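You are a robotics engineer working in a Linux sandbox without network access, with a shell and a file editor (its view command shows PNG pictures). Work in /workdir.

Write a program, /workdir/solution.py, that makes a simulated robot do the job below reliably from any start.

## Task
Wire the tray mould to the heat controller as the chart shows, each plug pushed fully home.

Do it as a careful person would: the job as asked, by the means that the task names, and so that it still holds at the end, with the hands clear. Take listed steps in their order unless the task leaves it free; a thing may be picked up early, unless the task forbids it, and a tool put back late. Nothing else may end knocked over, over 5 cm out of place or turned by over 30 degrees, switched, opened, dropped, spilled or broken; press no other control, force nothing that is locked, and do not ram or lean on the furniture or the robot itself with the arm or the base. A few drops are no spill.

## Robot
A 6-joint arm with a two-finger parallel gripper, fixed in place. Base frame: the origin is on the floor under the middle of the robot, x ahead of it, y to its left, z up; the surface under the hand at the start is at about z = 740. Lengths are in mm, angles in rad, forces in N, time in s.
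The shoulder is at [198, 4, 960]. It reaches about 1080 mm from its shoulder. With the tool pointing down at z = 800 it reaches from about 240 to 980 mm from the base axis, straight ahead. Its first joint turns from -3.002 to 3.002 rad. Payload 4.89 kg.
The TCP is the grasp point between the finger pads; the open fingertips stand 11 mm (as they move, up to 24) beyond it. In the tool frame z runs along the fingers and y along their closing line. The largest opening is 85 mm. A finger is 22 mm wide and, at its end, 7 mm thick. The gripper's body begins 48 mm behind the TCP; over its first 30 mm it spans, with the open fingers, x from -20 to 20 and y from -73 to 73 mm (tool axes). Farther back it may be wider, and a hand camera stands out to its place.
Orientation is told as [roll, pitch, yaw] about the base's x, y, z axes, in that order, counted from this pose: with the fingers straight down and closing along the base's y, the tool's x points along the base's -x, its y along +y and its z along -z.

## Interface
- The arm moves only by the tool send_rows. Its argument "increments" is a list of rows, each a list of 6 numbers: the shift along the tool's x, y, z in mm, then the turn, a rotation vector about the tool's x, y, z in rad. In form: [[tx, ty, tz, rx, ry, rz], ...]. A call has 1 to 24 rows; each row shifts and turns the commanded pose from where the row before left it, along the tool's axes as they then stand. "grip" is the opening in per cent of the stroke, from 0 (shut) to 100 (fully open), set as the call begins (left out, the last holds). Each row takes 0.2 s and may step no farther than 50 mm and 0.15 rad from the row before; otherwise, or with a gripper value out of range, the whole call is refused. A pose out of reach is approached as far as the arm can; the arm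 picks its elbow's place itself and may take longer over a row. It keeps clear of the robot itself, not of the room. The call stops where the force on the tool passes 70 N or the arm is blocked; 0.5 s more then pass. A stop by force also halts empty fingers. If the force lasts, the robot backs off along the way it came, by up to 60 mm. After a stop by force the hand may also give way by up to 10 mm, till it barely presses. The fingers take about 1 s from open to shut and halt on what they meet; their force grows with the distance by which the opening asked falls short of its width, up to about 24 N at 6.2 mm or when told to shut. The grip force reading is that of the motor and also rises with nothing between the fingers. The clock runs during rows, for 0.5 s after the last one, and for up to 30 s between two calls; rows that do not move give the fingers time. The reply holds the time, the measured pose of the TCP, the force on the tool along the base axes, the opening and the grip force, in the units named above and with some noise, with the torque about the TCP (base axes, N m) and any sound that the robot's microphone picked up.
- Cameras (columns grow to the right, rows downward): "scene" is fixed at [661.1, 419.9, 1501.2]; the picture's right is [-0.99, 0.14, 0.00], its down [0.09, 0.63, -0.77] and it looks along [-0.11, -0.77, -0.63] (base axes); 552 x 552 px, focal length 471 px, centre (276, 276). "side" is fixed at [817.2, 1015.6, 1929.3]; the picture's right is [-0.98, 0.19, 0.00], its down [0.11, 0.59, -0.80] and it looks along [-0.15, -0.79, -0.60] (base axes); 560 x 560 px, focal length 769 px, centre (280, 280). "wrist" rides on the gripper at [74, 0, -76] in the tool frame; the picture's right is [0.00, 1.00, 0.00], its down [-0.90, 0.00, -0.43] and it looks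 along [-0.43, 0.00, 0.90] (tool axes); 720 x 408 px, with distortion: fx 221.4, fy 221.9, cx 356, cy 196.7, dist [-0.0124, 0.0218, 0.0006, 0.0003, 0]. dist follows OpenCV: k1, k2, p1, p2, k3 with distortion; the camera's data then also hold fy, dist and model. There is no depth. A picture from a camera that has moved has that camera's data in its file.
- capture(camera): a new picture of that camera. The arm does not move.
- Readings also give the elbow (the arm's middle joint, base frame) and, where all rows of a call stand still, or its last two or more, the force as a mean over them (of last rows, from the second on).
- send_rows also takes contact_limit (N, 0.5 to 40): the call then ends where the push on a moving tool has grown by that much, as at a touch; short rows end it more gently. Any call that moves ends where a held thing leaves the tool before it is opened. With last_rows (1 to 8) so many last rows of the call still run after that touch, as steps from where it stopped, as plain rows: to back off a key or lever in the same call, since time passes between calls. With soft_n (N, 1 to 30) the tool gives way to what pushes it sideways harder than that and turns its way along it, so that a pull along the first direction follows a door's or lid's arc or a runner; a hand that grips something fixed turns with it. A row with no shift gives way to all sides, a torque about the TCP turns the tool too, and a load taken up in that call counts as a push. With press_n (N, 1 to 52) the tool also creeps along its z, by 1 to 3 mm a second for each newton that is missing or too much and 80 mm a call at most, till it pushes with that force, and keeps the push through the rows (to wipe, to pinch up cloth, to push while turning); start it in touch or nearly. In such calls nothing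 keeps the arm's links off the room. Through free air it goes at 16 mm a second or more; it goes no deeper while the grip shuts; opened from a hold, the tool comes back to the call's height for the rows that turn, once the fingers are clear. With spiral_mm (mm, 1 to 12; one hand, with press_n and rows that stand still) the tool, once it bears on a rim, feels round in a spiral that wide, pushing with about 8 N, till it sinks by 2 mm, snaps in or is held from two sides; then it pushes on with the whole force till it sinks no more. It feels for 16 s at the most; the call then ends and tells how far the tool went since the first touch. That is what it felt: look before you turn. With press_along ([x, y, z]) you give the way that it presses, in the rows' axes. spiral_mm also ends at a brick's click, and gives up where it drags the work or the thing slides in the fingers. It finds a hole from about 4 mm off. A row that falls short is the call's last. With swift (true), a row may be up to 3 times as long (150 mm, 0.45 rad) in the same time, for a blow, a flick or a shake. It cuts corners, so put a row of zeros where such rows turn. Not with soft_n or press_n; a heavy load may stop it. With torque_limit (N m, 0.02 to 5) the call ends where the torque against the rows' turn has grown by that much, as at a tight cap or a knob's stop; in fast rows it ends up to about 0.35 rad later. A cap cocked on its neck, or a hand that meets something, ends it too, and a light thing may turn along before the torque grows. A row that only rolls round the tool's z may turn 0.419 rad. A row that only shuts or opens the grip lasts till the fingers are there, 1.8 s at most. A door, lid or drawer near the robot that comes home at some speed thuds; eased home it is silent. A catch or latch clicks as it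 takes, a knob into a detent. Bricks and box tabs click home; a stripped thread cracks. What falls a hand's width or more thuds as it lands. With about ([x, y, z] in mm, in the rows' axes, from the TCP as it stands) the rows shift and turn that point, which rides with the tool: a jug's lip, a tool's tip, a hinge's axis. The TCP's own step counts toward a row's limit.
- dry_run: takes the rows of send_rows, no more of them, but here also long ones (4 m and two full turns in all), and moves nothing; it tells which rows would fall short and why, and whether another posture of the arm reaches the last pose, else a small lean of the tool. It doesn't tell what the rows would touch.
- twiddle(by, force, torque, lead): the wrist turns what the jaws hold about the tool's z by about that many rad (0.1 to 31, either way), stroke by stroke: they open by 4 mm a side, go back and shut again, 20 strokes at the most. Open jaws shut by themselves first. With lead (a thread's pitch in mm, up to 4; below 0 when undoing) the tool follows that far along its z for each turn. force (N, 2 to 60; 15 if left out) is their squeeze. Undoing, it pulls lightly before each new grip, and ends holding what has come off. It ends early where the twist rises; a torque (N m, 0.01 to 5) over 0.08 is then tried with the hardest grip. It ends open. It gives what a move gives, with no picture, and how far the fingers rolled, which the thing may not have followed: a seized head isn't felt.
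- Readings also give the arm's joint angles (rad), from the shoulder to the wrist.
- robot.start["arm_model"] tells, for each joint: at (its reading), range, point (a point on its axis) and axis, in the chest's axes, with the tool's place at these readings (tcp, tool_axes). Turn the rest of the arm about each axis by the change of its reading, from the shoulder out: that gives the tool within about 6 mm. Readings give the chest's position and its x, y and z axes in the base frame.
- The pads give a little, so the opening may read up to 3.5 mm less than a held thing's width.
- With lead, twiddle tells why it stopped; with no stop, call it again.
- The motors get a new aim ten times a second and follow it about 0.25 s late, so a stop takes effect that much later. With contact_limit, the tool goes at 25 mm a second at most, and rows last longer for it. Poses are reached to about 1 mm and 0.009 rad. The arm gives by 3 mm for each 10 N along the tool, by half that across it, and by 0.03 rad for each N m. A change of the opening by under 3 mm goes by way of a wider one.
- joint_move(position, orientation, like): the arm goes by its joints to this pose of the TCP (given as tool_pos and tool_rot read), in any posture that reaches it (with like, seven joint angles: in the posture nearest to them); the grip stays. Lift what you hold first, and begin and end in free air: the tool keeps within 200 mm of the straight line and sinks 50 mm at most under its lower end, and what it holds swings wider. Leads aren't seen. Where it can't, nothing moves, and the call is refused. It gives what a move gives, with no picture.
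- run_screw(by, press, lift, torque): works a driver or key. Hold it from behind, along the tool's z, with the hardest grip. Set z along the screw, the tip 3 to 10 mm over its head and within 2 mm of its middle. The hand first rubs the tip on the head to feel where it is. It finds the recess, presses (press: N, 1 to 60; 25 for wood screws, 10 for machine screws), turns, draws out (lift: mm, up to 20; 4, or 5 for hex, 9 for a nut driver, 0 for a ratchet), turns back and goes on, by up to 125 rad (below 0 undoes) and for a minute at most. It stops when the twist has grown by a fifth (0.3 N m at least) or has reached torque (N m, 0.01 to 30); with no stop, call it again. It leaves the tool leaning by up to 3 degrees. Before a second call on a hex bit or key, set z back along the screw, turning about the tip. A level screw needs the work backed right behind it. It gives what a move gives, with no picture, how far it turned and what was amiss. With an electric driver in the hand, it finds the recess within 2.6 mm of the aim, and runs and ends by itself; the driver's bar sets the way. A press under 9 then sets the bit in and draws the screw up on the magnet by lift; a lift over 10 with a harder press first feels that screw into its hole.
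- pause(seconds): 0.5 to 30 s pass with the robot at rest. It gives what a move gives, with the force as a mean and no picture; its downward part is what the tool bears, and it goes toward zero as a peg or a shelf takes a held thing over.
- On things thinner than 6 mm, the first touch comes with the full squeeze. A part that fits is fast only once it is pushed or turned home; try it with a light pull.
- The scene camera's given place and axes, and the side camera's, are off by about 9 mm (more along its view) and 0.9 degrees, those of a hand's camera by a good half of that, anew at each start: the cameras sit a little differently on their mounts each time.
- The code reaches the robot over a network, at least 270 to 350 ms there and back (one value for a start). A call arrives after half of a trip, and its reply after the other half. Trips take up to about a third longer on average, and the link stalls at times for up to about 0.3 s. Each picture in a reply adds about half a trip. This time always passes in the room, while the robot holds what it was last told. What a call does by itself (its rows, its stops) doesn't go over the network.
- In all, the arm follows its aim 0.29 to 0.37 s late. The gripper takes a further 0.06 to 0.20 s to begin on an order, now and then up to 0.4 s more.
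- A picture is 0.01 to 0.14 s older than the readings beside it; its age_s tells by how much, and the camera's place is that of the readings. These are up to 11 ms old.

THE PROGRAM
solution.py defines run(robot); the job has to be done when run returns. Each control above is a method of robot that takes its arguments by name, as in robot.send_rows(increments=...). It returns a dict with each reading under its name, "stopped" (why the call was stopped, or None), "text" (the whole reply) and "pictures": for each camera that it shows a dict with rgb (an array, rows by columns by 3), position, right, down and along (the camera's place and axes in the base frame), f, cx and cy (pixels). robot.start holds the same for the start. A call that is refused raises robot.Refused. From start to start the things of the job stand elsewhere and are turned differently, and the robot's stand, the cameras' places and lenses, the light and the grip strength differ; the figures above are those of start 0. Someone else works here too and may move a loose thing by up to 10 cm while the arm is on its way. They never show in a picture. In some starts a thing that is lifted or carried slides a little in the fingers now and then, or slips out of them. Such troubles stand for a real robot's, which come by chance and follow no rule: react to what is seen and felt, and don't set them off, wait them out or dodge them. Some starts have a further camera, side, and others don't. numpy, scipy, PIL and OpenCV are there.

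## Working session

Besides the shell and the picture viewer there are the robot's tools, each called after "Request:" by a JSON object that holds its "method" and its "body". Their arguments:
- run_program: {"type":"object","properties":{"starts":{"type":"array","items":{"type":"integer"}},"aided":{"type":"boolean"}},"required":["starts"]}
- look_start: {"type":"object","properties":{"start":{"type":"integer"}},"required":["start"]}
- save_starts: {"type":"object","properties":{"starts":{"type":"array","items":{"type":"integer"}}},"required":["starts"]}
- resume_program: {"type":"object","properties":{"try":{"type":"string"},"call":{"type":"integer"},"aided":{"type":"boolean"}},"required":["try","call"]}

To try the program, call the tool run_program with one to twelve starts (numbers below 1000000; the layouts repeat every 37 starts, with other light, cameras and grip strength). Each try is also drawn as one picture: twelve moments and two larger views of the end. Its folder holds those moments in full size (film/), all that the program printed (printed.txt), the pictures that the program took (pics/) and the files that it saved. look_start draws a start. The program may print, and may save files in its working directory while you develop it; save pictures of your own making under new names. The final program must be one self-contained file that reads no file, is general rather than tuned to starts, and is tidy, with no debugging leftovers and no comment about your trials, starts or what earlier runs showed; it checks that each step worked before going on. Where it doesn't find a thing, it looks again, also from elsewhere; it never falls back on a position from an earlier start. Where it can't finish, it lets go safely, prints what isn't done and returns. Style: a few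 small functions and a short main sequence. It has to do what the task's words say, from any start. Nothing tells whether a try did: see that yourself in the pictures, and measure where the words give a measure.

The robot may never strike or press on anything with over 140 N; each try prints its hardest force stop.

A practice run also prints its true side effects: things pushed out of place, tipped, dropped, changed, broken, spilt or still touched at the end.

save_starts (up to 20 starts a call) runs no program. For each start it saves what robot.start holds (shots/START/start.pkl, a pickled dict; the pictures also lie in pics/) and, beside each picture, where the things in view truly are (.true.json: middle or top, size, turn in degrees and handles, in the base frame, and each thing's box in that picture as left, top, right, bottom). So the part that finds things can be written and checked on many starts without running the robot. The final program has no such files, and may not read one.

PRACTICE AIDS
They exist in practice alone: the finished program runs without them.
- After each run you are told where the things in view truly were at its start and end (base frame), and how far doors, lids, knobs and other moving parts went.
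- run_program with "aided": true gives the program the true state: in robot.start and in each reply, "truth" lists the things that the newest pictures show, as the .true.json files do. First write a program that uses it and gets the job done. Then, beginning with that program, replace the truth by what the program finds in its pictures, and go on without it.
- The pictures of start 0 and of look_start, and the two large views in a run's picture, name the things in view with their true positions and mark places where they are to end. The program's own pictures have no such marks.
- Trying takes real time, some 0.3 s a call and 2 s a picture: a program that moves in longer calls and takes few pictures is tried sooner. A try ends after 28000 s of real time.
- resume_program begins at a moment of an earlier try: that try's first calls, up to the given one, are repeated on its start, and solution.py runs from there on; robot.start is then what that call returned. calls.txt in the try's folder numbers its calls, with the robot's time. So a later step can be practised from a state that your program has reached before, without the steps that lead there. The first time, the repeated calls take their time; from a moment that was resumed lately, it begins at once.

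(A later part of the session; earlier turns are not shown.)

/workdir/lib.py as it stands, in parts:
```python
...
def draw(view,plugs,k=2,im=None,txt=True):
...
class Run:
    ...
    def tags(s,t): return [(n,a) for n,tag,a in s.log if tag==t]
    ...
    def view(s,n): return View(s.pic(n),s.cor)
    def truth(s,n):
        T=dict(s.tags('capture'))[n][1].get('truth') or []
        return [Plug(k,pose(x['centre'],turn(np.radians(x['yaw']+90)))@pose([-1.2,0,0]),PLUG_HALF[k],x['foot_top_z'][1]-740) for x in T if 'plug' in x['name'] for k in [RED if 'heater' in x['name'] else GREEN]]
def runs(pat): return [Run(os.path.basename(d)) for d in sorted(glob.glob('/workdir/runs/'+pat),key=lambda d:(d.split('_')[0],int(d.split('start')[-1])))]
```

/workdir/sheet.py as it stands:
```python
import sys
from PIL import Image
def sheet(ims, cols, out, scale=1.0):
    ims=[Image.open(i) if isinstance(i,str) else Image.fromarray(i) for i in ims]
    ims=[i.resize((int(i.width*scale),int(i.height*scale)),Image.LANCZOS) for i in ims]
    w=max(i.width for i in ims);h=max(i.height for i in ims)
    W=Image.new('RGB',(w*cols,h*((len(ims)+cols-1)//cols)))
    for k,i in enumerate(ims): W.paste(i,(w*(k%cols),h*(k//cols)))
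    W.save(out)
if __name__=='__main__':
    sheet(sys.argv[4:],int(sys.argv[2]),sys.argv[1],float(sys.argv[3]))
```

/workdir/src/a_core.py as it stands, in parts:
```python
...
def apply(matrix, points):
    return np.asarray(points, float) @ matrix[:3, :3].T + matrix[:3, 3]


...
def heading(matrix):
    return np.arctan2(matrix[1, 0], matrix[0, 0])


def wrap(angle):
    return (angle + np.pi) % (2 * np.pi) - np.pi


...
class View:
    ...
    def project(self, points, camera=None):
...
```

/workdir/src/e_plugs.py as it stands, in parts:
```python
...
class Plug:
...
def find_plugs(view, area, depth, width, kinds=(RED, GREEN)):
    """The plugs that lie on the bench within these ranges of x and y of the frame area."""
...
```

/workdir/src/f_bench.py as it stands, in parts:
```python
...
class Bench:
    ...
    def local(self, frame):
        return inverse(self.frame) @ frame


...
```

Request:
{"method": "run_program", "body": {"starts": [12,15,18,22,27,28,30,35,2,5,8,36], "aided": true}}

```text
start 12: the program ran to its end; ended at 113 s after 67 calls; force stops 0; side effects: none; picture: runs/007_start12/film.png
truly, at the start (base frame, mm): heater lead middle [461.0, -476.0, 745.0]; heater plug middle [657.0, -287.0, 749.0], turned -46.0 degrees; heater plug middle [316.0, -700.0, 749.0], turned 161.0 degrees; sensor lead middle [648.0, -391.0, 744.0]; sensor plug middle [810.0, -185.0, 746.0], turned -43.0 degrees; sensor plug middle [657.0, -589.0, 750.0], turned -113.0 degrees; heater lead middle [533.0, -450.0, 745.0]; heater plug middle [748.0, -289.0, 749.0], turned -40.0 degrees; heater plug middle [319.0, -610.0, 749.0], turned 142.0 degrees; sensor lead middle [731.0, -410.0, 743.0]; sensor plug middle [940.0, -233.0, 746.0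], turned -50.0 degrees; sensor plug middle [521.0, -586.0, 746.0], turned 130.0 degrees; heater lead middle [646.0, -614.0, 744.0]; heater plug middle [836.0, -417.0, 749.0], turned -45.0 degrees; heater plug middle [450.0, -806.0, 749.0], turned 135.0 degrees; sensor lead middle [709.0, -508.0, 743.0]
truly, at the end (base frame, mm): heater lead middle [461.0, -476.0, 745.0]; heater plug middle [657.0, -287.0, 749.0], turned -46.0 degrees; heater plug middle [316.0, -700.0, 749.0], turned 161.0 degrees; sensor lead middle [648.0, -391.0, 744.0]; sensor plug middle [810.0, -185.0, 746.0], turned -43.0 degrees; sensor plug middle [657.0, -589.0, 750.0], turned -113.0 degrees; heater lead middle [533.0, -450.0, 745.0]; heater plug middle [748.0, -289.0, 749.0], turned -40.0 degrees; heater plug middle [319.0, -610.0, 749.0], turned 142.0 degrees; sensor lead middle [731.0, -410.0, 743.0]; sensor plug middle [940.0, -233.0, 746.0], turned -50.0 degrees; sensor plug middle [521.0, -586.0, 746.0], turned 130.0 degrees; heater lead middle [646.0, -614.0, 744.0]; heater plug middle [836.0, -417.0, 749.0], turned -45.0 degrees; heater plug middle [450.0, -806.0, 749.0], turned 135.0 degrees; sensor lead middle [709.0, -508.0, 743.0]

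start 15: the program ran to its end; ended at 111 s after 69 calls; force stops 0; side effects: none; picture: runs/007_start15/film.png
truly, at the start (base frame, mm): heater lead middle [486.0, -326.0, 744.0]; heater plug middle [681.0, -133.0, 749.0], turned -45.0 degrees; heater plug middle [291.0, -519.0, 749.0], turned 135.0 degrees; sensor lead middle [572.0, -283.0, 743.0]; sensor plug middle [764.0, -88.0, 746.0], turned -45.0 degrees; sensor plug middle [379.0, -478.0, 746.0], turned 135.0 degrees; heater lead middle [538.0, -414.0, 744.0]; heater plug middle [700.0, -194.0, 749.0], turned -37.0 degrees; heater plug middle [377.0, -634.0, 749.0], turned 132.0 degrees; sensor lead middle [618.0, -347.0, 744.0]; sensor plug middle [811.0, -153.0, 746.0], turned -45.0 degrees; sensor plug middle [424.0, -541.0, 746.0], turned 135.0 degrees; heater lead middle [605.0, -453.0, 744.0]; heater plug middle [768.0, -232.0, 749.0], turned -36.0 degrees; heater plug middle [445.0, -677.0, 749.0], turned 145.0 degrees; sensor lead middle [687.0, -431.0, 743.0]
truly, at the end (base frame, mm): heater lead middle [486.0, -326.0, 744.0]; heater plug middle [681.0, -133.0, 749.0], turned -45.0 degrees; heater plug middle [291.0, -519.0, 749.0], turned 135.0 degrees; sensor lead middle [572.0, -283.0, 743.0]; sensor plug middle [764.0, -88.0, 746.0], turned -45.0 degrees; sensor plug middle [379.0, -478.0, 746.0], turned 135.0 degrees; heater lead middle [538.0, -414.0, 744.0]; heater plug middle [700.0, -194.0, 749.0], turned -37.0 degrees; heater plug middle [377.0, -634.0, 749.0], turned 132.0 degrees; sensor lead middle [618.0, -347.0, 744.0]; sensor plug middle [811.0, -153.0, 746.0], turned -45.0 degrees; sensor plug middle [424.0, -541.0, 746.0], turned 135.0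 degrees; heater lead middle [605.0, -453.0, 744.0]; heater plug middle [768.0, -232.0, 749.0], turned -36.0 degrees; heater plug middle [445.0, -677.0, 749.0], turned 145.0 degrees; sensor lead middle [687.0, -431.0, 743.0]

start 18: the program ran to its end; ended at 110 s after 63 calls; force stops 0; side effects: none; picture: runs/007_start18/film.png
truly, at the start (base frame, mm): heater lead middle [557.0, -154.0, 744.0]; heater plug middle [759.0, 31.0, 749.0], turned -48.0 degrees; heater plug middle [354.0, -340.0, 749.0], turned 132.0 degrees; sensor lead middle [598.0, -186.0, 743.0]; sensor plug middle [792.0, 8.0, 746.0], turned -45.0 degrees; sensor plug middle [404.0, -379.0, 746.0], turned 135.0 degrees; heater lead middle [512.0, -219.0, 744.0]; heater plug middle [715.0, -34.0, 749.0], turned -48.0 degrees; heater plug middle [310.0, -405.0, 749.0], turned 132.0 degrees; sensor lead middle [681.0, -196.0, 743.0]; sensor plug middle [874.0, 0.0, 746.0], turned -45.0 degrees; sensor plug middle [489.0, -390.0, 746.0], turned 135.0 degrees; heater lead middle [747.0, -270.0, 745.0]; heater plug middle [932.0, -67.0, 749.0], turned -46.0 degrees; heater plug middle [573.0, -482.0, 749.0], turned 142.0 degrees; sensor lead middle [648.0, -382.0, 743.0]
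truly, at the end (base frame, mm): heater lead middle [557.0, -154.0, 744.0]; heater plug middle [759.0, 31.0, 749.0], turned -48.0 degrees; heater plug middle [354.0, -340.0, 749.0], turned 132.0 degrees; sensor lead middle [598.0, -186.0, 743.0]; sensor plug middle [792.0, 8.0, 746.0], turned -45.0 degrees; sensor plug middle [404.0, -379.0, 746.0], turned 135.0 degrees; heater lead middle [512.0, -219.0, 744.0]; heater plug middle [715.0, -34.0, 749.0], turned -48.0 degrees; heater plug middle [310.0, -405.0, 749.0], turned 132.0 degrees; sensor lead middle [681.0, -196.0, 743.0]; sensor plug middle [874.0, 0.0, 746.0], turned -45.0 degrees; sensor plug middle [489.0, -390.0, 746.0], turned 135.0 degrees; heater lead middle [747.0, -270.0, 745.0]; heater plug middle [932.0, -67.0, 749.0], turned -46.0 degrees; heater plug middle [573.0, -482.0, 749.0], turned 142.0 degrees; sensor lead middle [648.0, -382.0, 743.0]

start 22: the program ran to its end; ended at 114 s after 65 calls; force stops 0; side effects: none; picture: runs/007_start22/film.png
truly, at the start (base frame, mm): heater lead middle [496.0, -201.0, 744.0]; heater plug middle [686.0, -3.0, 749.0], turned -44.0 degrees; heater plug middle [306.0, -400.0, 749.0], turned 138.0 degrees; sensor lead middle [654.0, -203.0, 743.0]; sensor plug middle [875.0, -42.0, 746.0], turned -53.0 degrees; sensor plug middle [432.0, -363.0, 747.0], turned 124.0 degrees; heater lead middle [581.0, -236.0, 744.0]; heater plug middle [776.0, -43.0, 749.0], turned -44.0 degrees; heater plug middle [390.0, -431.0, 749.0], turned 132.0 degrees; sensor lead middle [627.0, -271.0, 746.0]; sensor plug middle [855.0, -124.0, 746.0], turned 120.0 degrees; sensor plug middle [389.0, -347.0, 752.0], turned -115.0 degrees; heater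 lead middle [578.0, -320.0, 746.0]; heater plug middle [785.0, -141.0, 749.0], turned -46.0 degrees; heater plug middle [371.0, -499.0, 749.0], turned 133.0 degrees; sensor lead middle [552.0, -357.0, 744.0]
truly, at the end (base frame, mm): heater lead middle [496.0, -201.0, 744.0]; heater plug middle [686.0, -3.0, 749.0], turned -44.0 degrees; heater plug middle [306.0, -400.0, 749.0], turned 138.0 degrees; sensor lead middle [654.0, -203.0, 743.0]; sensor plug middle [875.0, -42.0, 746.0], turned -53.0 degrees; sensor plug middle [432.0, -363.0, 747.0], turned 124.0 degrees; heater lead middle [581.0, -236.0, 744.0]; heater plug middle [776.0, -43.0, 749.0], turned -44.0 degrees; heater plug middle [390.0, -431.0, 749.0], turned 132.0 degrees; sensor lead middle [627.0, -271.0, 746.0]; sensor plug middle [855.0, -124.0, 746.0], turned 120.0 degrees; sensor plug middle [389.0, -347.0, 752.0], turned -115.0 degrees; heater lead middle [578.0, -320.0, 746.0]; heater plug middle [785.0, -141.0, 749.0], turned -46.0 degrees; heater plug middle [371.0, -499.0, 749.0], turned 133.0 degrees; sensor lead middle [552.0, -357.0, 744.0]

start 27: the program ran to its end; ended at 110 s after 67 calls; force stops 0; side effects: none; picture: runs/007_start27/film.png
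truly, at the start (base frame, mm): heater lead middle [628.0, -265.0, 744.0]; heater plug middle [830.0, -80.0, 749.0], turned -53.0 degrees; heater plug middle [435.0, -460.0, 749.0], turned 134.0 degrees; sensor lead middle [572.0, -387.0, 743.0]; sensor plug middle [751.0, -179.0, 746.0], turned -42.0 degrees; sensor plug middle [396.0, -597.0, 746.0], turned 140.0 degrees; heater lead middle [647.0, -348.0, 744.0]; heater plug middle [829.0, -143.0, 749.0], turned -42.0 degrees; heater plug middle [465.0, -554.0, 749.0], turned 138.0 degrees; sensor lead middle [748.0, -333.0, 743.0]; sensor plug middle [910.0, -112.0, 746.0], turned -42.0 degrees; sensor plug middle [601.0, -564.0, 748.0], turned 145.0 degrees; heater lead middle [600.0, -413.0, 746.0]; heater plug middle [788.0, -215.0, 749.0], turned -53.0 degrees; heater plug middle [428.0, -627.0, 749.0], turned 137.0 degrees; sensor lead middle [716.0, -456.0, 743.0]
truly, at the end (base frame, mm): heater lead middle [628.0, -265.0, 744.0]; heater plug middle [830.0, -80.0, 749.0], turned -53.0 degrees; heater plug middle [435.0, -460.0, 749.0], turned 134.0 degrees; sensor lead middle [572.0, -387.0, 743.0]; sensor plug middle [751.0, -179.0, 746.0], turned -42.0 degrees; sensor plug middle [396.0, -597.0, 746.0], turned 140.0 degrees; heater lead middle [647.0, -348.0, 744.0]; heater plug middle [829.0, -143.0, 749.0], turned -42.0 degrees; heater plug middle [465.0, -554.0, 749.0], turned 138.0 degrees; sensor lead middle [748.0, -333.0, 743.0]; sensor plug middle [910.0, -112.0, 746.0], turned -42.0 degrees; sensor plug middle [601.0, -564.0, 748.0], turned 145.0 degrees; heater lead middle [600.0, -413.0, 746.0]; heater plug middle [788.0, -215.0, 749.0], turned -53.0 degrees; heater plug middle [428.0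, -627.0, 749.0], turned 137.0 degrees; sensor lead middle [716.0, -456.0, 743.0]

start 28: the program ran to its end; ended at 113 s after 67 calls; force stops 0; side effects: none; picture: runs/007_start28/film.png
truly, at the start (base frame, mm): heater lead middle [486.0, -368.0, 744.0]; heater plug middle [696.0, -201.0, 749.0], turned -66.0 degrees; heater plug middle [337.0, -593.0, 749.0], turned 155.0 degrees; sensor lead middle [617.0, -340.0, 744.0]; sensor plug middle [792.0, -133.0, 746.0], turned -45.0 degrees; sensor plug middle [505.0, -583.0, 750.0], turned 169.0 degrees; heater lead middle [601.0, -504.0, 745.0]; heater plug middle [796.0, -318.0, 749.0], turned -37.0 degrees; heater plug middle [393.0, -679.0, 749.0], turned 141.0 degrees; sensor lead middle [653.0, -382.0, 743.0]; sensor plug middle [847.0, -188.0, 746.0], turned -45.0 degrees; sensor plug middle [460.0, -576.0, 746.0], turned 135.0 degrees; heater lead middle [666.0, -428.0, 744.0]; heater plug middle [858.0, -232.0, 749.0], turned -45.0 degrees; heater plug middle [487.0, -635.0, 749.0], turned 138.0 degrees; sensor lead middle [698.0, -458.0, 743.0]
truly, at the end (base frame, mm): heater lead middle [486.0, -368.0, 744.0]; heater plug middle [696.0, -201.0, 749.0], turned -66.0 degrees; heater plug middle [337.0, -593.0, 749.0], turned 155.0 degrees; sensor lead middle [617.0, -340.0, 744.0]; sensor plug middle [792.0, -133.0, 746.0], turned -45.0 degrees; sensor plug middle [505.0, -583.0, 750.0], turned 169.0 degrees; heater lead middle [601.0, -504.0, 745.0]; heater plug middle [796.0, -318.0, 749.0], turned -37.0 degrees; heater plug middle [393.0, -679.0, 749.0], turned 141.0 degrees; sensor lead middle [653.0, -382.0, 743.0]; sensor plug middle [847.0, -188.0, 746.0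], turned -45.0 degrees; sensor plug middle [460.0, -576.0, 746.0], turned 135.0 degrees; heater lead middle [666.0, -428.0, 744.0]; heater plug middle [858.0, -232.0, 749.0], turned -45.0 degrees; heater plug middle [487.0, -635.0, 749.0], turned 138.0 degrees; sensor lead middle [698.0, -458.0, 743.0]

start 30: the program ran to its end; ended at 113 s after 67 calls; force stops 0; side effects: none; picture: runs/007_start30/film.png
truly, at the start (base frame, mm): heater lead middle [509.0, -478.0, 745.0]; heater plug middle [711.0, -294.0, 749.0], turned -42.0 degrees; heater plug middle [312.0, -667.0, 749.0], turned 137.0 degrees; sensor lead middle [592.0, -318.0, 743.0]; sensor plug middle [783.0, -121.0, 746.0], turned -44.0 degrees; sensor plug middle [402.0, -515.0, 746.0], turned 136.0 degrees; heater lead middle [571.0, -397.0, 744.0]; heater plug middle [768.0, -205.0, 749.0], turned -45.0 degrees; heater plug middle [368.0, -579.0, 749.0], turned 121.0 degrees; sensor lead middle [730.0, -379.0, 743.0]; sensor plug middle [962.0, -238.0, 746.0], turned -58.0 degrees; sensor plug middle [505.0, -529.0, 746.0], turned 132.0 degrees; heater lead middle [611.0, -466.0, 745.0]; heater plug middle [809.0, -279.0, 749.0], turned -56.0 degrees; heater plug middle [411.0, -654.0, 749.0], turned 133.0 degrees; sensor lead middle [658.0, -470.0, 747.0]
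truly, at the end (base frame, mm): heater lead middle [509.0, -478.0, 745.0]; heater plug middle [711.0, -294.0, 749.0], turned -42.0 degrees; heater plug middle [312.0, -667.0, 749.0], turned 137.0 degrees; sensor lead middle [592.0, -318.0, 743.0]; sensor plug middle [783.0, -121.0, 746.0], turned -44.0 degrees; sensor plug middle [402.0, -515.0, 746.0], turned 136.0 degrees; heater lead middle [571.0, -397.0, 744.0]; heater plug middle [768.0, -205.0, 749.0], turned -45.0 degrees; heater plug middle [368.0, -579.0, 749.0], turned 121.0 degrees; sensor lead middle [730.0, -379.0, 743.0]; sensor plug middle [962.0, -238.0, 746.0], turned -58.0 degrees; sensor plug middle [505.0, -529.0, 746.0], turned 132.0 degrees; heater lead middle [611.0, -466.0, 745.0]; heater plug middle [809.0, -279.0, 749.0], turned -56.0 degrees; heater plug middle [411.0, -654.0, 749.0], turned 133.0 degrees; sensor lead middle [658.0, -470.0, 747.0]

start 35: the program ran to its end; ended at 109 s after 67 calls; force stops 0; side effects: none; picture: runs/007_start35/film.png
truly, at the start (base frame, mm): heater lead middle [450.0, -294.0, 744.0]; heater plug middle [636.0, -93.0, 749.0], turned -42.0 degrees; heater plug middle [268.0, -499.0, 749.0], turned 138.0 degrees; sensor lead middle [570.0, -206.0, 743.0]; sensor plug middle [758.0, -8.0, 746.0], turned -45.0 degrees; sensor plug middle [405.0, -422.0, 749.0], turned 147.0 degrees; heater lead middle [501.0, -349.0, 744.0]; heater plug middle [695.0, -155.0, 749.0], turned -45.0 degrees; heater plug middle [307.0, -543.0, 749.0], turned 135.0 degrees; sensor lead middle [583.0, -311.0, 743.0]; sensor plug middle [776.0, -118.0, 746.0], turned -45.0 degrees; sensor plug middle [389.0, -505.0, 746.0], turned 135.0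 degrees; heater lead middle [587.0, -412.0, 744.0]; heater plug middle [796.0, -233.0, 749.0], turned -49.0 degrees; heater plug middle [379.0, -591.0, 749.0], turned 131.0 degrees; sensor lead middle [692.0, -342.0, 743.0]
truly, at the end (base frame, mm): heater lead middle [450.0, -294.0, 744.0]; heater plug middle [636.0, -93.0, 749.0], turned -42.0 degrees; heater plug middle [268.0, -499.0, 749.0], turned 138.0 degrees; sensor lead middle [570.0, -206.0, 743.0]; sensor plug middle [758.0, -8.0, 746.0], turned -45.0 degrees; sensor plug middle [405.0, -422.0, 749.0], turned 147.0 degrees; heater lead middle [501.0, -349.0, 744.0]; heater plug middle [695.0, -155.0, 749.0], turned -45.0 degrees; heater plug middle [307.0, -543.0, 749.0], turned 135.0 degrees; sensor lead middle [583.0, -311.0, 743.0]; sensor plug middle [776.0, -118.0, 746.0], turned -45.0 degrees; sensor plug middle [389.0, -505.0, 746.0], turned 135.0 degrees; heater lead middle [587.0, -412.0, 744.0]; heater plug middle [796.0, -233.0, 749.0], turned -49.0 degrees; heater plug middle [379.0, -591.0, 749.0], turned 131.0 degrees; sensor lead middle [692.0, -342.0, 743.0]

start 2: the program ran to its end; ended at 115 s after 69 calls; force stops 0; side effects: none; picture: runs/007_start2/film.png
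truly, at the start (base frame, mm): heater lead middle [540.0, 32.0, 744.0]; heater plug middle [541.0, 306.0, 749.0], turned 0.0 degrees; heater plug middle [539.0, -243.0, 749.0], turned 180.0 degrees; sensor lead middle [609.0, 247.0, 743.0]; sensor plug middle [628.0, 520.0, 746.0], turned -4.0 degrees; sensor plug middle [590.0, -27.0, 746.0], turned 176.0 degrees; heater lead middle [645.0, 119.0, 744.0]; heater plug middle [649.0, 393.0, 749.0], turned -1.0 degrees; heater plug middle [640.0, -156.0, 749.0], turned 179.0 degrees; sensor lead middle [682.0, 192.0, 743.0]; sensor plug middle [682.0, 466.0, 746.0], turned 0.0 degrees; sensor plug middle [682.0, -82.0, 746.0], turned -180.0 degrees; heater lead middle [762.0, 51.0, 744.0]; heater plug middle [736.0, 324.0, 749.0], turned 5.0 degrees; heater plug middle [785.0, -222.0, 749.0], turned -177.0 degrees; sensor lead middle [767.0, 253.0, 744.0]
truly, at the end (base frame, mm): heater lead middle [540.0, 32.0, 744.0]; heater plug middle [541.0, 306.0, 749.0], turned 0.0 degrees; heater plug middle [539.0, -243.0, 749.0], turned 180.0 degrees; sensor lead middle [609.0, 247.0, 743.0]; sensor plug middle [628.0, 520.0, 746.0], turned -4.0 degrees; sensor plug middle [590.0, -27.0, 746.0], turned 176.0 degrees; heater lead middle [645.0, 119.0, 744.0]; heater plug middle [649.0, 393.0, 749.0], turned -1.0 degrees; heater plug middle [640.0, -156.0, 749.0], turned 179.0 degrees; sensor lead middle [682.0, 192.0, 743.0]; sensor plug middle [682.0, 466.0, 746.0], turned 0.0 degrees; sensor plug middle [682.0, -82.0, 746.0], turned -180.0 degrees; heater lead middle [762.0, 51.0, 744.0]; heater plug middle [736.0, 324.0, 749.0], turned 5.0 degrees; heater plug middle [785.0, -222.0, 749.0], turned -177.0 degrees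; sensor lead middle [767.0, 253.0, 744.0]

start 5: the program ran to its end; ended at 108 s after 65 calls; force stops 0; side effects: none; picture: runs/007_start5/film.png
truly, at the start (base frame, mm): heater lead middle [601.0, -215.0, 744.0]; heater plug middle [809.0, -36.0, 749.0], turned -49.0 degrees; heater plug middle [393.0, -394.0, 749.0], turned 131.0 degrees; sensor lead middle [704.0, -202.0, 743.0]; sensor plug middle [922.0, -37.0, 746.0], turned -53.0 degrees; sensor plug middle [486.0, -367.0, 746.0], turned 127.0 degrees; heater lead middle [570.0, -343.0, 745.0]; heater plug middle [760.0, -145.0, 749.0], turned -44.0 degrees; heater plug middle [380.0, -541.0, 749.0], turned 136.0 degrees; sensor lead middle [653.0, -311.0, 743.0]; sensor plug middle [847.0, -117.0, 746.0], turned -45.0 degrees; sensor plug middle [460.0, -505.0, 746.0], turned 135.0 degrees; heater lead middle [688.0, -380.0, 744.0]; heater plug middle [899.0, -204.0, 749.0], turned -50.0 degrees; heater plug middle [478.0, -556.0, 749.0], turned 130.0 degrees; sensor lead middle [772.0, -347.0, 743.0]
truly, at the end (base frame, mm): heater lead middle [601.0, -215.0, 744.0]; heater plug middle [809.0, -36.0, 749.0], turned -49.0 degrees; heater plug middle [393.0, -394.0, 749.0], turned 131.0 degrees; sensor lead middle [704.0, -202.0, 743.0]; sensor plug middle [922.0, -37.0, 746.0], turned -53.0 degrees; sensor plug middle [486.0, -367.0, 746.0], turned 127.0 degrees; heater lead middle [570.0, -343.0, 745.0]; heater plug middle [760.0, -145.0, 749.0], turned -44.0 degrees; heater plug middle [380.0, -541.0, 749.0], turned 136.0 degrees; sensor lead middle [653.0, -311.0, 743.0]; sensor plug middle [847.0, -117.0, 746.0], turned -45.0 degrees; sensor plug middle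 [460.0, -505.0, 746.0], turned 135.0 degrees; heater lead middle [688.0, -380.0, 744.0]; heater plug middle [899.0, -204.0, 749.0], turned -50.0 degrees; heater plug middle [478.0, -556.0, 749.0], turned 130.0 degrees; sensor lead middle [772.0, -347.0, 743.0]

start 8: the program ran to its end; ended at 111 s after 67 calls; force stops 0; side effects: none; picture: runs/007_start8/film.png
truly, at the start (base frame, mm): heater lead middle [302.0, 469.0, 744.0]; heater plug middle [106.0, 662.0, 749.0], turned 45.0 degrees; heater plug middle [497.0, 276.0, 749.0], turned -135.0 degrees; sensor lead middle [247.0, 593.0, 743.0]; sensor plug middle [46.0, 780.0, 746.0], turned 47.0 degrees; sensor plug middle [438.0, 398.0, 746.0], turned -140.0 degrees; heater lead middle [325.0, 569.0, 744.0]; heater plug middle [128.0, 760.0, 749.0], turned 44.0 degrees; heater plug middle [515.0, 373.0, 749.0], turned -145.0 degrees; sensor lead middle [436.0, 559.0, 743.0]; sensor plug middle [222.0, 724.0, 746.0], turned 42.0 degrees; sensor plug middle [651.0, 392.0, 746.0], turned -136.0 degrees; heater lead middle [417.0, 556.0, 745.0]; heater plug middle [258.0, 774.0, 749.0], turned 46.0 degrees; heater plug middle [591.0, 351.0, 749.0], turned -129.0 degrees; sensor lead middle [430.0, 673.0, 743.0]
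truly, at the end (base frame, mm): heater lead middle [302.0, 469.0, 744.0]; heater plug middle [106.0, 662.0, 749.0], turned 45.0 degrees; heater plug middle [497.0, 276.0, 749.0], turned -135.0 degrees; sensor lead middle [247.0, 593.0, 743.0]; sensor plug middle [46.0, 780.0, 746.0], turned 47.0 degrees; sensor plug middle [438.0, 398.0, 746.0], turned -140.0 degrees; heater lead middle [325.0, 569.0, 744.0]; heater plug middle [128.0, 760.0, 749.0], turned 44.0 degrees; heater plug middle [515.0, 373.0, 749.0], turned -145.0 degrees; sensor lead middle [436.0, 559.0, 743.0]; sensor plug middle [222.0, 724.0, 746.0], turned 42.0 degrees; sensor plug middle [651.0, 392.0, 746.0], turned -136.0 degrees; heater lead middle [417.0, 556.0, 745.0]; heater plug middle [258.0, 774.0, 749.0], turned 46.0 degrees; heater plug middle [591.0, 351.0, 749.0], turned -129.0 degrees; sensor lead middle [430.0, 673.0, 743.0]

start 36: the program ran to its end; ended at 108 s after 67 calls; force stops 0; side effects: none; picture: runs/007_start36/film.png
truly, at the start (base frame, mm): heater lead middle [582.0, -326.0, 744.0]; heater plug middle [772.0, -128.0, 749.0], turned -44.0 degrees; heater plug middle [391.0, -524.0, 749.0], turned 136.0 degrees; sensor lead middle [645.0, -353.0, 743.0]; sensor plug middle [837.0, -158.0, 746.0], turned -45.0 degrees; sensor plug middle [452.0, -547.0, 746.0], turned 135.0 degrees; heater lead middle [644.0, -407.0, 744.0]; heater plug middle [838.0, -213.0, 749.0], turned -45.0 degrees; heater plug middle [450.0, -601.0, 749.0], turned 135.0 degrees; sensor lead middle [688.0, -416.0, 744.0]; sensor plug middle [882.0, -224.0, 746.0], turned -45.0 degrees; sensor plug middle [494.0, -610.0, 746.0], turned 138.0 degrees; heater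 lead middle [716.0, -503.0, 744.0]; heater plug middle [922.0, -321.0, 749.0], turned -46.0 degrees; heater plug middle [509.0, -684.0, 749.0], turned 131.0 degrees; sensor lead middle [601.0, -525.0, 743.0]
truly, at the end (base frame, mm): heater lead middle [582.0, -326.0, 744.0]; heater plug middle [772.0, -128.0, 749.0], turned -44.0 degrees; heater plug middle [391.0, -524.0, 749.0], turned 136.0 degrees; sensor lead middle [645.0, -353.0, 743.0]; sensor plug middle [837.0, -158.0, 746.0], turned -45.0 degrees; sensor plug middle [452.0, -547.0, 746.0], turned 135.0 degrees; heater lead middle [644.0, -407.0, 744.0]; heater plug middle [838.0, -213.0, 749.0], turned -45.0 degrees; heater plug middle [450.0, -601.0, 749.0], turned 135.0 degrees; sensor lead middle [688.0, -416.0, 744.0]; sensor plug middle [882.0, -224.0, 746.0], turned -45.0 degrees; sensor plug middle [494.0, -610.0, 746.0], turned 138.0 degrees; heater lead middle [716.0, -503.0, 744.0]; heater plug middle [922.0, -321.0, 749.0], turned -46.0 degrees; heater plug middle [509.0, -684.0, 749.0], turned 131.0 degrees; sensor lead middle [601.0, -525.0, 743.0]
```

```bash
cd /workdir; for d in runs/007_*; do echo $d; grep -E "rough|fine|H1|chart could|!" $d/out.txt | cut -c1-150; grep -c "chart 1 0" $d/out.txt; done
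```

```text
runs/007_start12
[2 5] rough 0.33 [5, 5]
[34 55] fine [45, 43] [  -0.1   -8.8   -3.1    0.7    1.5    4.1  842.4 -443.2  -45.   627.3 -658.1  -45.   782.3]
[36 60] [('H1', 'HB'), ('S1', 'SB'), ('H2', 'HC'), ('S2', 'SC'), ('H3', 'HA'), ('S3', 'SA')]
1
runs/007_start15
[2 4] rough 0.34 [5, 2]
[4 6] rough 0.26 [5, 5]
[36 55] fine [45, 46] [  -0.4    6.4   13.1    6.7    3.5   -2.9  807.8 -338.5  -45.   592.8 -553.3  -45.   782.5]
[38 60] [('H1', 'HB'), ('S1', 'SB'), ('H2', 'HC'), ('S2', 'SC'), ('H3', 'HA'), ('S3', 'SA')]
1
runs/007_start18
[2 4] rough 0.33 [5, 5]
[34 55] fine [48, 48] [   2.6    7.    -0.3    5.6    0.6    6.3  843.3 -232.2  -45.   628.2 -447.1  -45.1  782.3]
[36 61] [('H1', 'HB'), ('S1', 'SB'), ('H2', 'HC'), ('S2', 'SC'), ('H3', 'HA'), ('S3', 'SA')]
1
runs/007_start2
[2 4] rough 0.25 [4, 2]
[4 6] rough 0.24 [5, 5]
[36 56] fine [48, 48] [ -0.7  -1.1  -6.7  -3.1  -3.4   8.6 809.6 332.9   0.  809.5  28.9  -0.  782.2]
[38 61] [('H1', 'HB'), ('S1', 'SB'), ('H2', 'HC'), ('S2', 'SC'), ('H3', 'HA'), ('S3', 'SA')]
1
runs/007_start22
[2 4] rough 0.33 [5, 5]
[34 57] fine [47, 46] [  -1.6    2.4   -0.2    4.4    0.2    5.7  806.9 -266.6  -45.   592.  -481.6  -45.   782. ]
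[36 62] [('H1', 'HB'), ('S1', 'SB'), ('H2', 'HC'), ('S2', 'SC'), ('H3', 'HA'), ('S3', 'SA')]
1
runs/007_start27
[2 4] rough 0.3 [5, 5]
[34 54] fine [45, 46] [   1.8   -5.6    3.5   -0.1    3.9   -9.   878.5 -338.5  -45.   663.4 -553.4  -45.   782.2]
[36 59] [('H1', 'HB'), ('S1', 'SB'), ('H2', 'HC'), ('S2', 'SC'), ('H3', 'HA'), ('S3', 'SA')]
1
runs/007_start28
[2 4] rough 0.31 [5, 5]
[34 56] fine [47, 46] [   0.3    4.5    3.7    1.2   -1.1    2.8  842.1 -373.9  -45.   627.3 -588.9  -44.9  782.1]
[36 61] [('H1', 'HB'), ('S1', 'SB'), ('H2', 'HC'), ('S2', 'SC'), ('H3', 'HA'), ('S3', 'SA')]
1
runs/007_start30
[2 4] rough 0.21 [5, 4]
[34 54] fine [48, 47] [  -6.6    1.9   -0.7    1.9   10.4   -3.1  806.5 -408.3  -45.   591.7 -623.3  -45.   782.2]
[36 60] [('H1', 'HB'), ('S1', 'SB'), ('H2', 'HC'), ('S2', 'SC'), ('H3', 'HA'), ('S3', 'SA')]
1
runs/007_start35
[2 4] rough 0.36 [5, 5]
[34 52] fine [45, 45] [   0.8   -4.3   -1.7   -1.4    0.3    9.7  772.4 -302.1  -45.   557.5 -516.9  -45.   782.2]
[36 57] [('H1', 'HB'), ('S1', 'SB'), ('H2', 'HC'), ('S2', 'SC'), ('H3', 'HA'), ('S3', 'SA')]
1
runs/007_start36
[2 5] rough 0.24 [5, 5]
[34 53] fine [48, 48] [  -0.8    0.3   -4.2   -2.9   -3.9    0.8  877.2 -409.   -45.   662.3 -623.9  -45.   782.1]
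[36 58] [('H1', 'HB'), ('S1', 'SB'), ('H2', 'HC'), ('S2', 'SC'), ('H3', 'HA'), ('S3', 'SA')]
1
runs/007_start5
[2 4] rough 0.27 [5, 5]
[34 53] fine [48, 48] [  -0.8    4.2   -1.1   -1.9   -1.7   10.7  842.9 -303.1  -45.   627.9 -518.1  -45.   782.3]
[36 58] [('H1', 'HB'), ('S1', 'SB'), ('H2', 'HC'), ('S2', 'SC'), ('H3', 'HA'), ('S3', 'SA')]
1
runs/007_start8
[2 4] rough 0.28 [5, 5]
[34 54] fine [47, 47] [  5.7   1.4  -7.2  -2.8  -2.2   1.8 338.6 807.   45.  553.5 592.1  45.  782.2]
[36 59] [('H1', 'HB'), ('S1', 'SB'), ('H2', 'HC'), ('S2', 'SC'), ('H3', 'HA'), ('S3', 'SA')]
1
```

```bash
cd /workdir && cat > t10.py <<'E'
from lib import *
ims=[]
for r in runs('007_*'):
    n=r.tags('over')[-1][0];v=r.view(n)
    P=find_plugs(v,r.B,(-420,-5),(-600,600))
    err=[]
    for t in r.truth(n):
        p=min(P,key=lambda p:np.linalg.norm(p.frame[:3,3]-t.frame[:3,3]));err.append((np.linalg.norm(p.frame[:2,3]-t.frame[:2,3]),abs(np.degrees(wrap(heading(p.frame)-heading(t.frame))))))
    print(r.name,[sum(p.kind==k for p in P) for k in(1,-1)],np.array([p.score for p in P][9:]),np.max(err,0))
    if int(r.name[9:]) in (12,15,18,22,27,28,30,35): ims.append(draw(v,P,1.5)[:400,60:1020])
sheet(ims,2,'v/a.png')
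E
python t10.py; grep -h None runs/007*/out.txt; grep -h "\] 0\.[046] \[" runs/007*/out.txt
```

```text
Traceback (most recent call last):
  File "/workdir/t10.py", line 4, in <module>
    n=r.tags('over')[-1][0];v=r.view(n)
                              ~~~~~~^^^
  File "/workdir/lib.py", line 27, in view
    def view(s,n): return View(s.pic(n),s.cor)
                               ~~~~~^^^
  File "/workdir/lib.py", line 26, in pic
    p=json.load(open(f'{s.dir}/pics/{n:03d}_{c}.json'));p['rgb']=np.array(Image.open(f'{s.dir}/pics/{n:03d}_{c}.png'));return p
                ~~~~^^^^^^^^^^^^^^^^^^^^^^^^^^^^^^^^^^
FileNotFoundError: [Errno 2] No such file or directory: '/workdir/runs/007_start2/pics/044_wrist.json'
```

View /workdir/v/a.png

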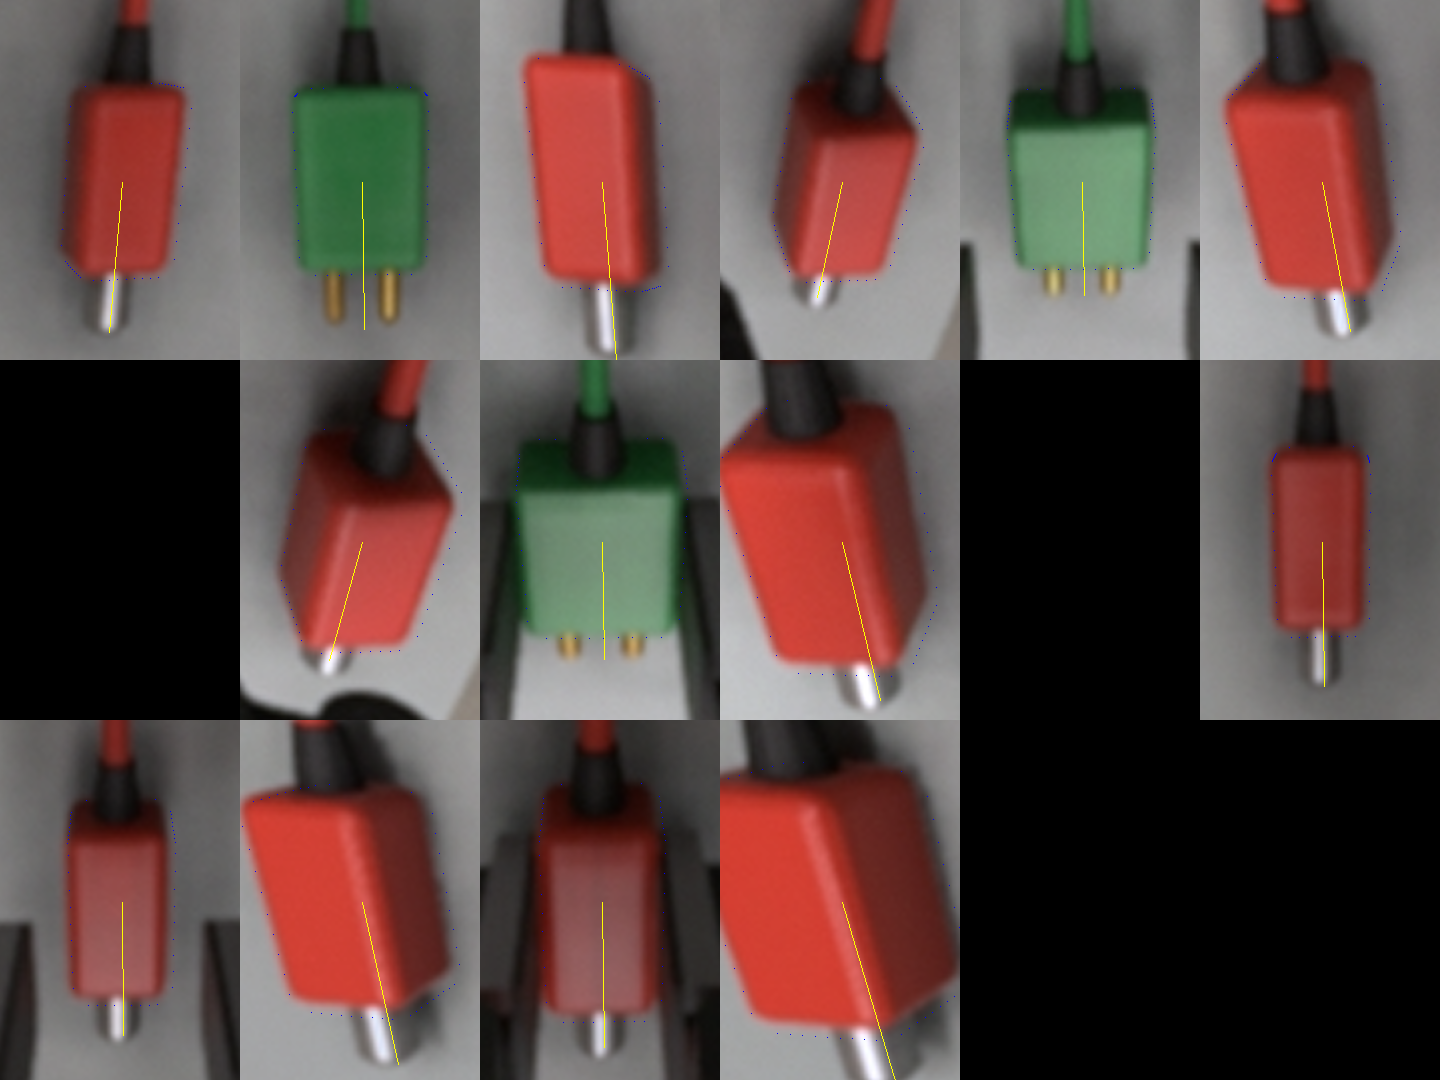

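```bash
cd /workdir && ls runs/007_start2 runs/007_start2/pics | grep -v json | tr '\n' ' '; for d in runs/007_*; do echo -n "$d $(ls $d/pics | wc -l); "; done
```

```text
runs/007_start2: calls.txt film film.png log.pkl out.txt pics printed.txt solution.py  runs/007_start2/pics: 000_scene.png 000_side.png 000_wrist.png 002_wrist.png 005_wrist.png 007_wrist.png 010_wrist.png 012_wrist.png 015_wrist.png 017_wrist.png 020_wrist.png 022_wrist.png 025_wrist.png 027_wrist.png 030_wrist.png 032_wrist.png 035_wrist.png 037_wrist.png 040_wrist.png 042_wrist.png 045_wrist.png 048_wrist.png 051_wrist.png 053_wrist.png 056_wrist.png 059_wrist.png 061_wrist.png 064_wrist.png 066_wrist.png 069_wrist.png 071_wrist.png 075_wrist.png 078_wrist.png 080_wrist.png 083_wrist.png 085_wrist.png 087_wrist.png runs/007_start12 72; runs/007_start15 74; runs/007_start18 68; runs/007_start2 74; runs/007_start22 70; runs/007_start27 72; runs/007_start28 72; runs/007_start30 72; runs/007_start35 72; runs/007_start36 72; runs/007_start5 70; runs/007_start8 72; 
```

```bash
cd /workdir && python - <<'E'
s=open('lib.py').read()
s=s.replace("""        p=json.load(open(f'{s.dir}/pics/{n:03d}_{c}.json'));p['rgb']=np.array(Image.open(f'{s.dir}/pics/{n:03d}_{c}.png'));return p""","""        F=sorted((f for f in glob.glob(s.dir+'/pics/*.png') if '/000_' not in f),key=lambda f:int(os.path.basename(f).split('_')[0]));f=F[[k for k,_ in s.tags('capture')].index(n)]
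        p=json.load(open(f[:-3]+'json'));p['rgb']=np.array(Image.open(f));return p""")
open('lib.py','w').write(s)
E
python t10.py; grep -h None runs/007*/out.txt; grep -h "\] 0\.[046] \[" runs/007*/out.txt
```

```text
007_start2 [6, 6] [0.77 0.75 0.7 ] [4.41 6.02]
007_start5 [6, 5] [0.76 0.75] [3.94 6.62]
007_start8 [6, 6] [0.84 0.82 0.81] [2.93 6.86]
007_start12 [6, 6] [0.83 0.81 0.72] [3.33 5.62]
007_start15 [6, 6] [0.76 0.71 0.68] [3.5  7.18]
007_start18 [5, 5] [0.71] [123.64   4.28]
007_start22 [6, 6] [0.77 0.73 0.69] [  3.85 175.62]
007_start27 [6, 6] [0.86 0.85 0.74] [3.21 5.64]
007_start28 [6, 6] [0.73 0.69 0.52] [3.61 4.56]
007_start30 [6, 6] [0.78 0.67 0.66] [2.89 5.28]
007_start35 [6, 6] [0.84 0.82 0.7 ] [2.79 4.84]
007_start36 [6, 6] [0.88 0.81 0.76] [2.25 4.18]
```

View /workdir/v/a.png

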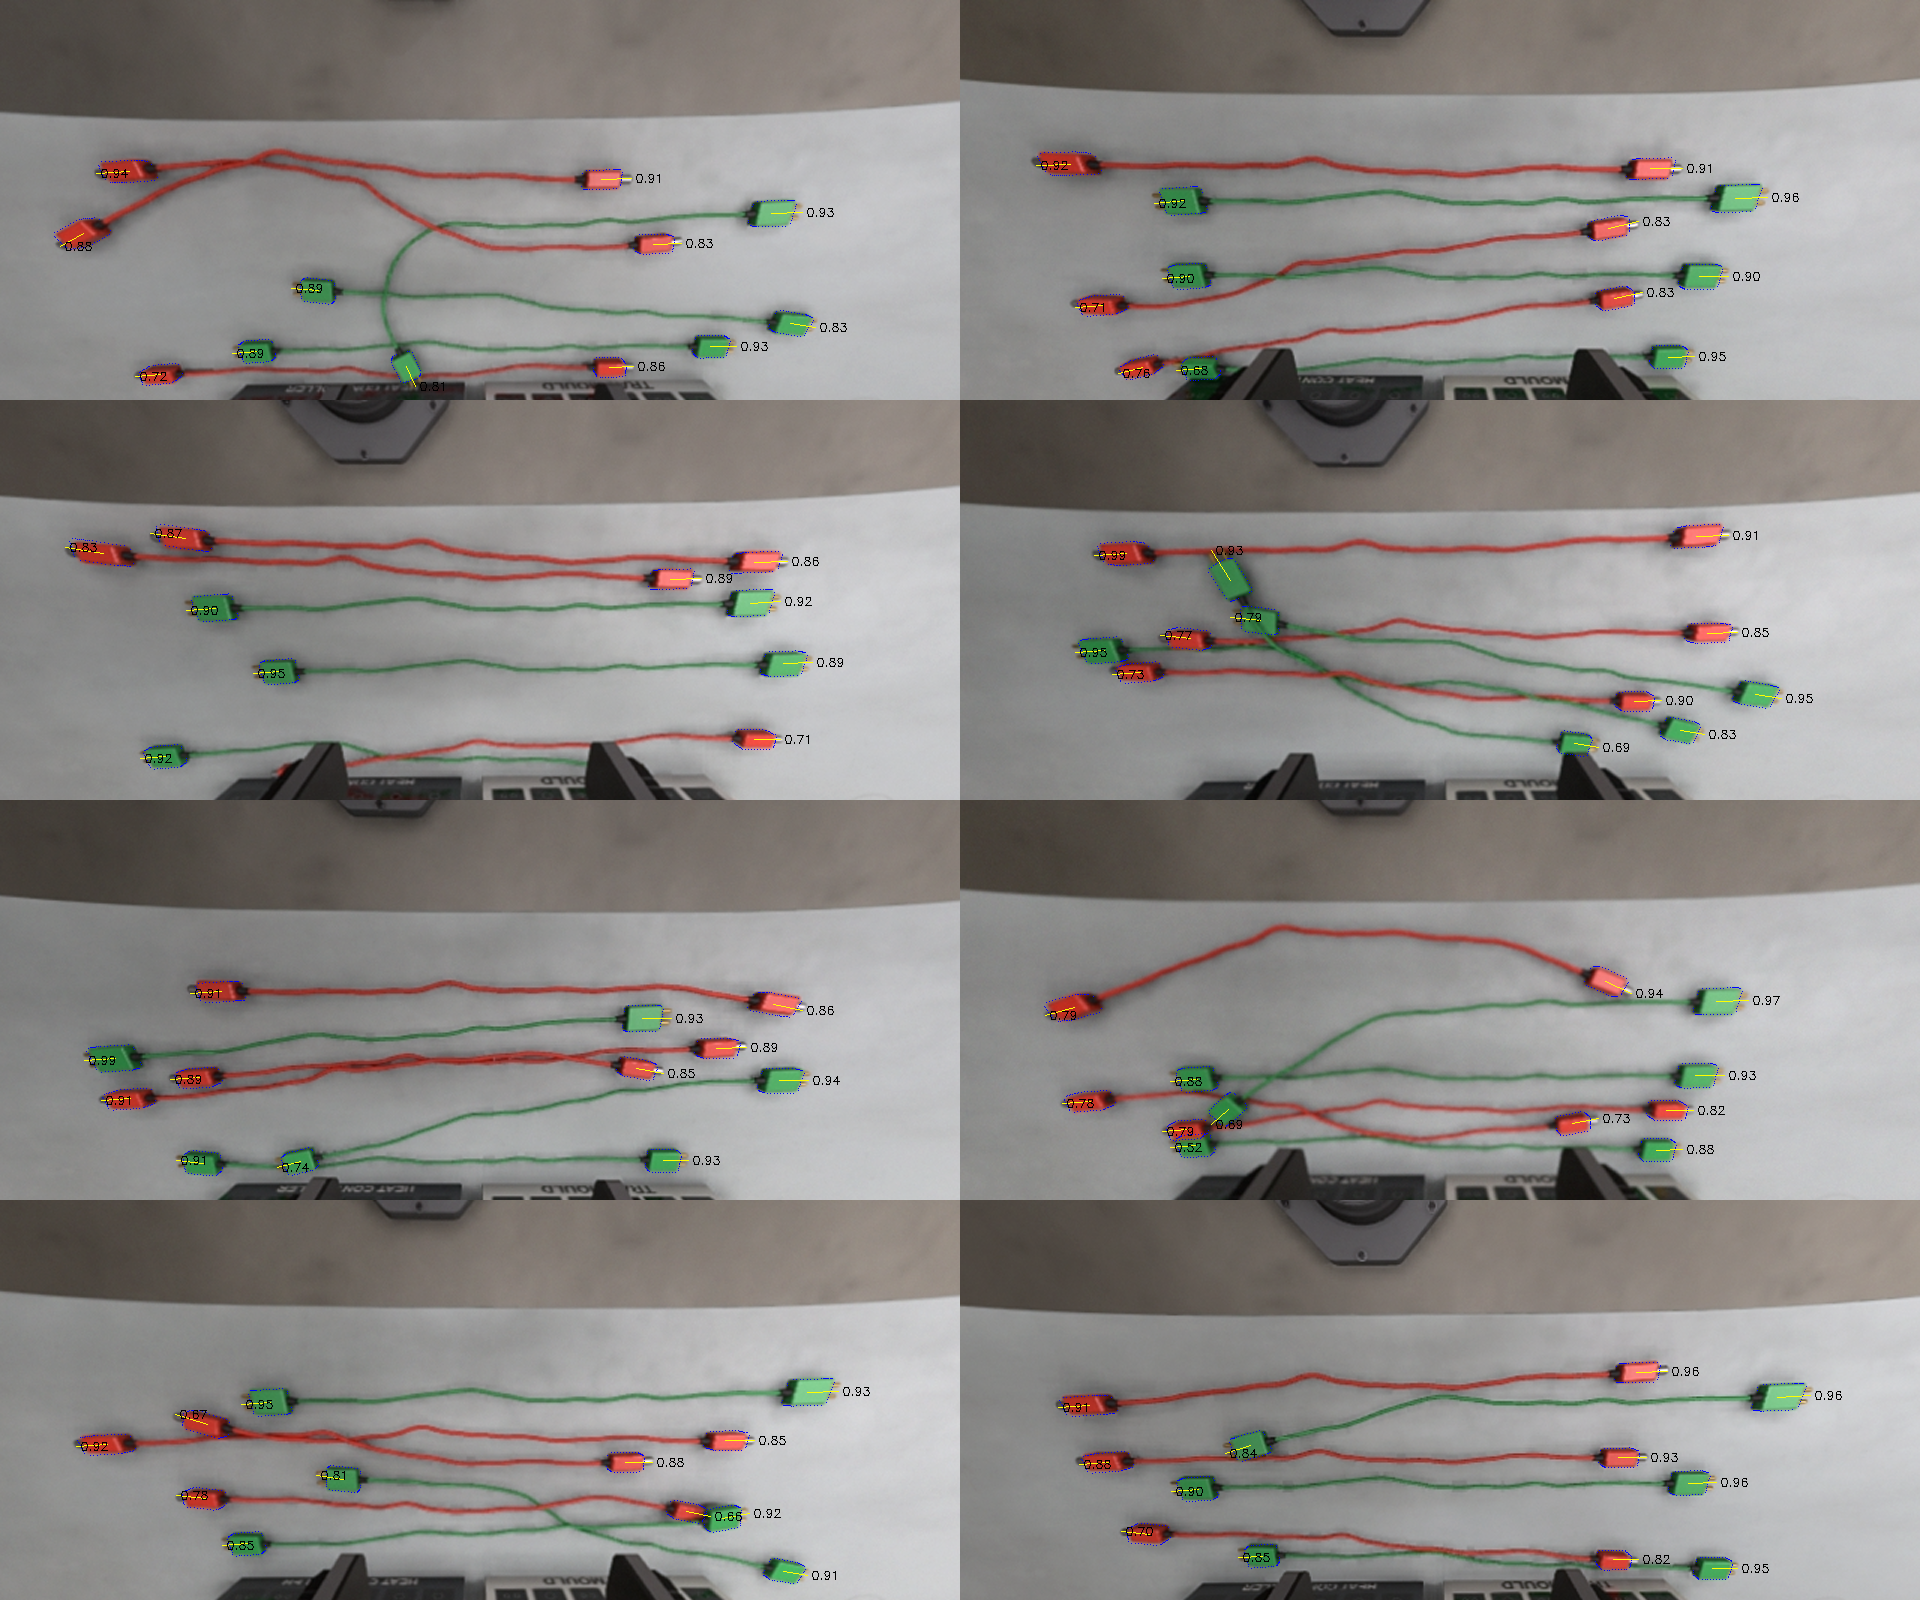

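```bash
cd /workdir && cat > t11.py <<'E'
from lib import *
ims=[]
def crop(v,P,c,k=2,w=300,h=300):
    im=draw(v,P,k);c=np.int32(v.project(c)*k);im=np.pad(im,((h,h),(w,w),(0,0)));return im[c[1]+h//2:c[1]+h+h//2,c[0]+w//2:c[0]+w+w//2].copy()
for r in runs('007_*'):
    for n,(p,) in r.tags('close'):
        p=Plug(**p);l=r.bench.local(p.frame)[:2,3]
        near=l[0]>-65 and abs(l[1])<310
        if near: print(r.name,l,end='; ')
        if p.score<.745 or l[0]>-45 and near:
            v=r.view(n);P=find_plugs(v,r.B,(l[0]-60,min(-5,l[0]+60)),(l[1]-60,l[1]+60))
            im=crop(v,P,p.frame[:3,3]);cv2.putText(im,r.name[9:]+' %d %d'%tuple(l),(2,14),0,.5,(0,0,255));ims.append(im)
    if r.name[9:] in('18','5'):
        for (n,_),y in zip(r.tags('over'),(220,-220)):
            v=r.view(n);P=find_plugs(v,r.B,(-400,-5),(-500,500));ims.append(crop(v,P,apply(r.B,[-30,y,0]),4));print(r.name,[r.bench.local(p.frame)[:2,3] for p in P if r.bench.local(p.frame)[0,3]>-65])
sheet(ims,6,'v/a.png')
E
python t11.py
```

```text
007_start5 [-30. 262.]; 007_start5 [array([ -28., -202.]), array([-30., 260.])]
007_start5 [array([-30., 262.]), array([ -28., -200.])]
007_start8 [ -32. -282.]; 007_start8 [-26. 266.]; 007_start12 [ -50. -262.]; 007_start12 [-26. -84.]; 007_start12 [-50. 286.]; 007_start12 [-24. 166.]; 007_start15 [ -12. -276.]; 007_start15 [-28. 276.]; 007_start18 [array([-14., 180.]), array([ -12., -218.])]
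007_start18 [array([-12., 182.]), array([ -12., -214.])]
007_start22 [-50. 166.]; 007_start27 [ -34. -204.]; 007_start27 [-36. 228.]; 007_start28 [ -44. -284.]; 007_start28 [-36. 264.]; 007_start30 [ -48. -270.]; 007_start35 [ -40. -206.]; 007_start35 [-32. 218.]; 007_start36 [-50. 140.]; 007_start36 [-30. 246.]; 
```

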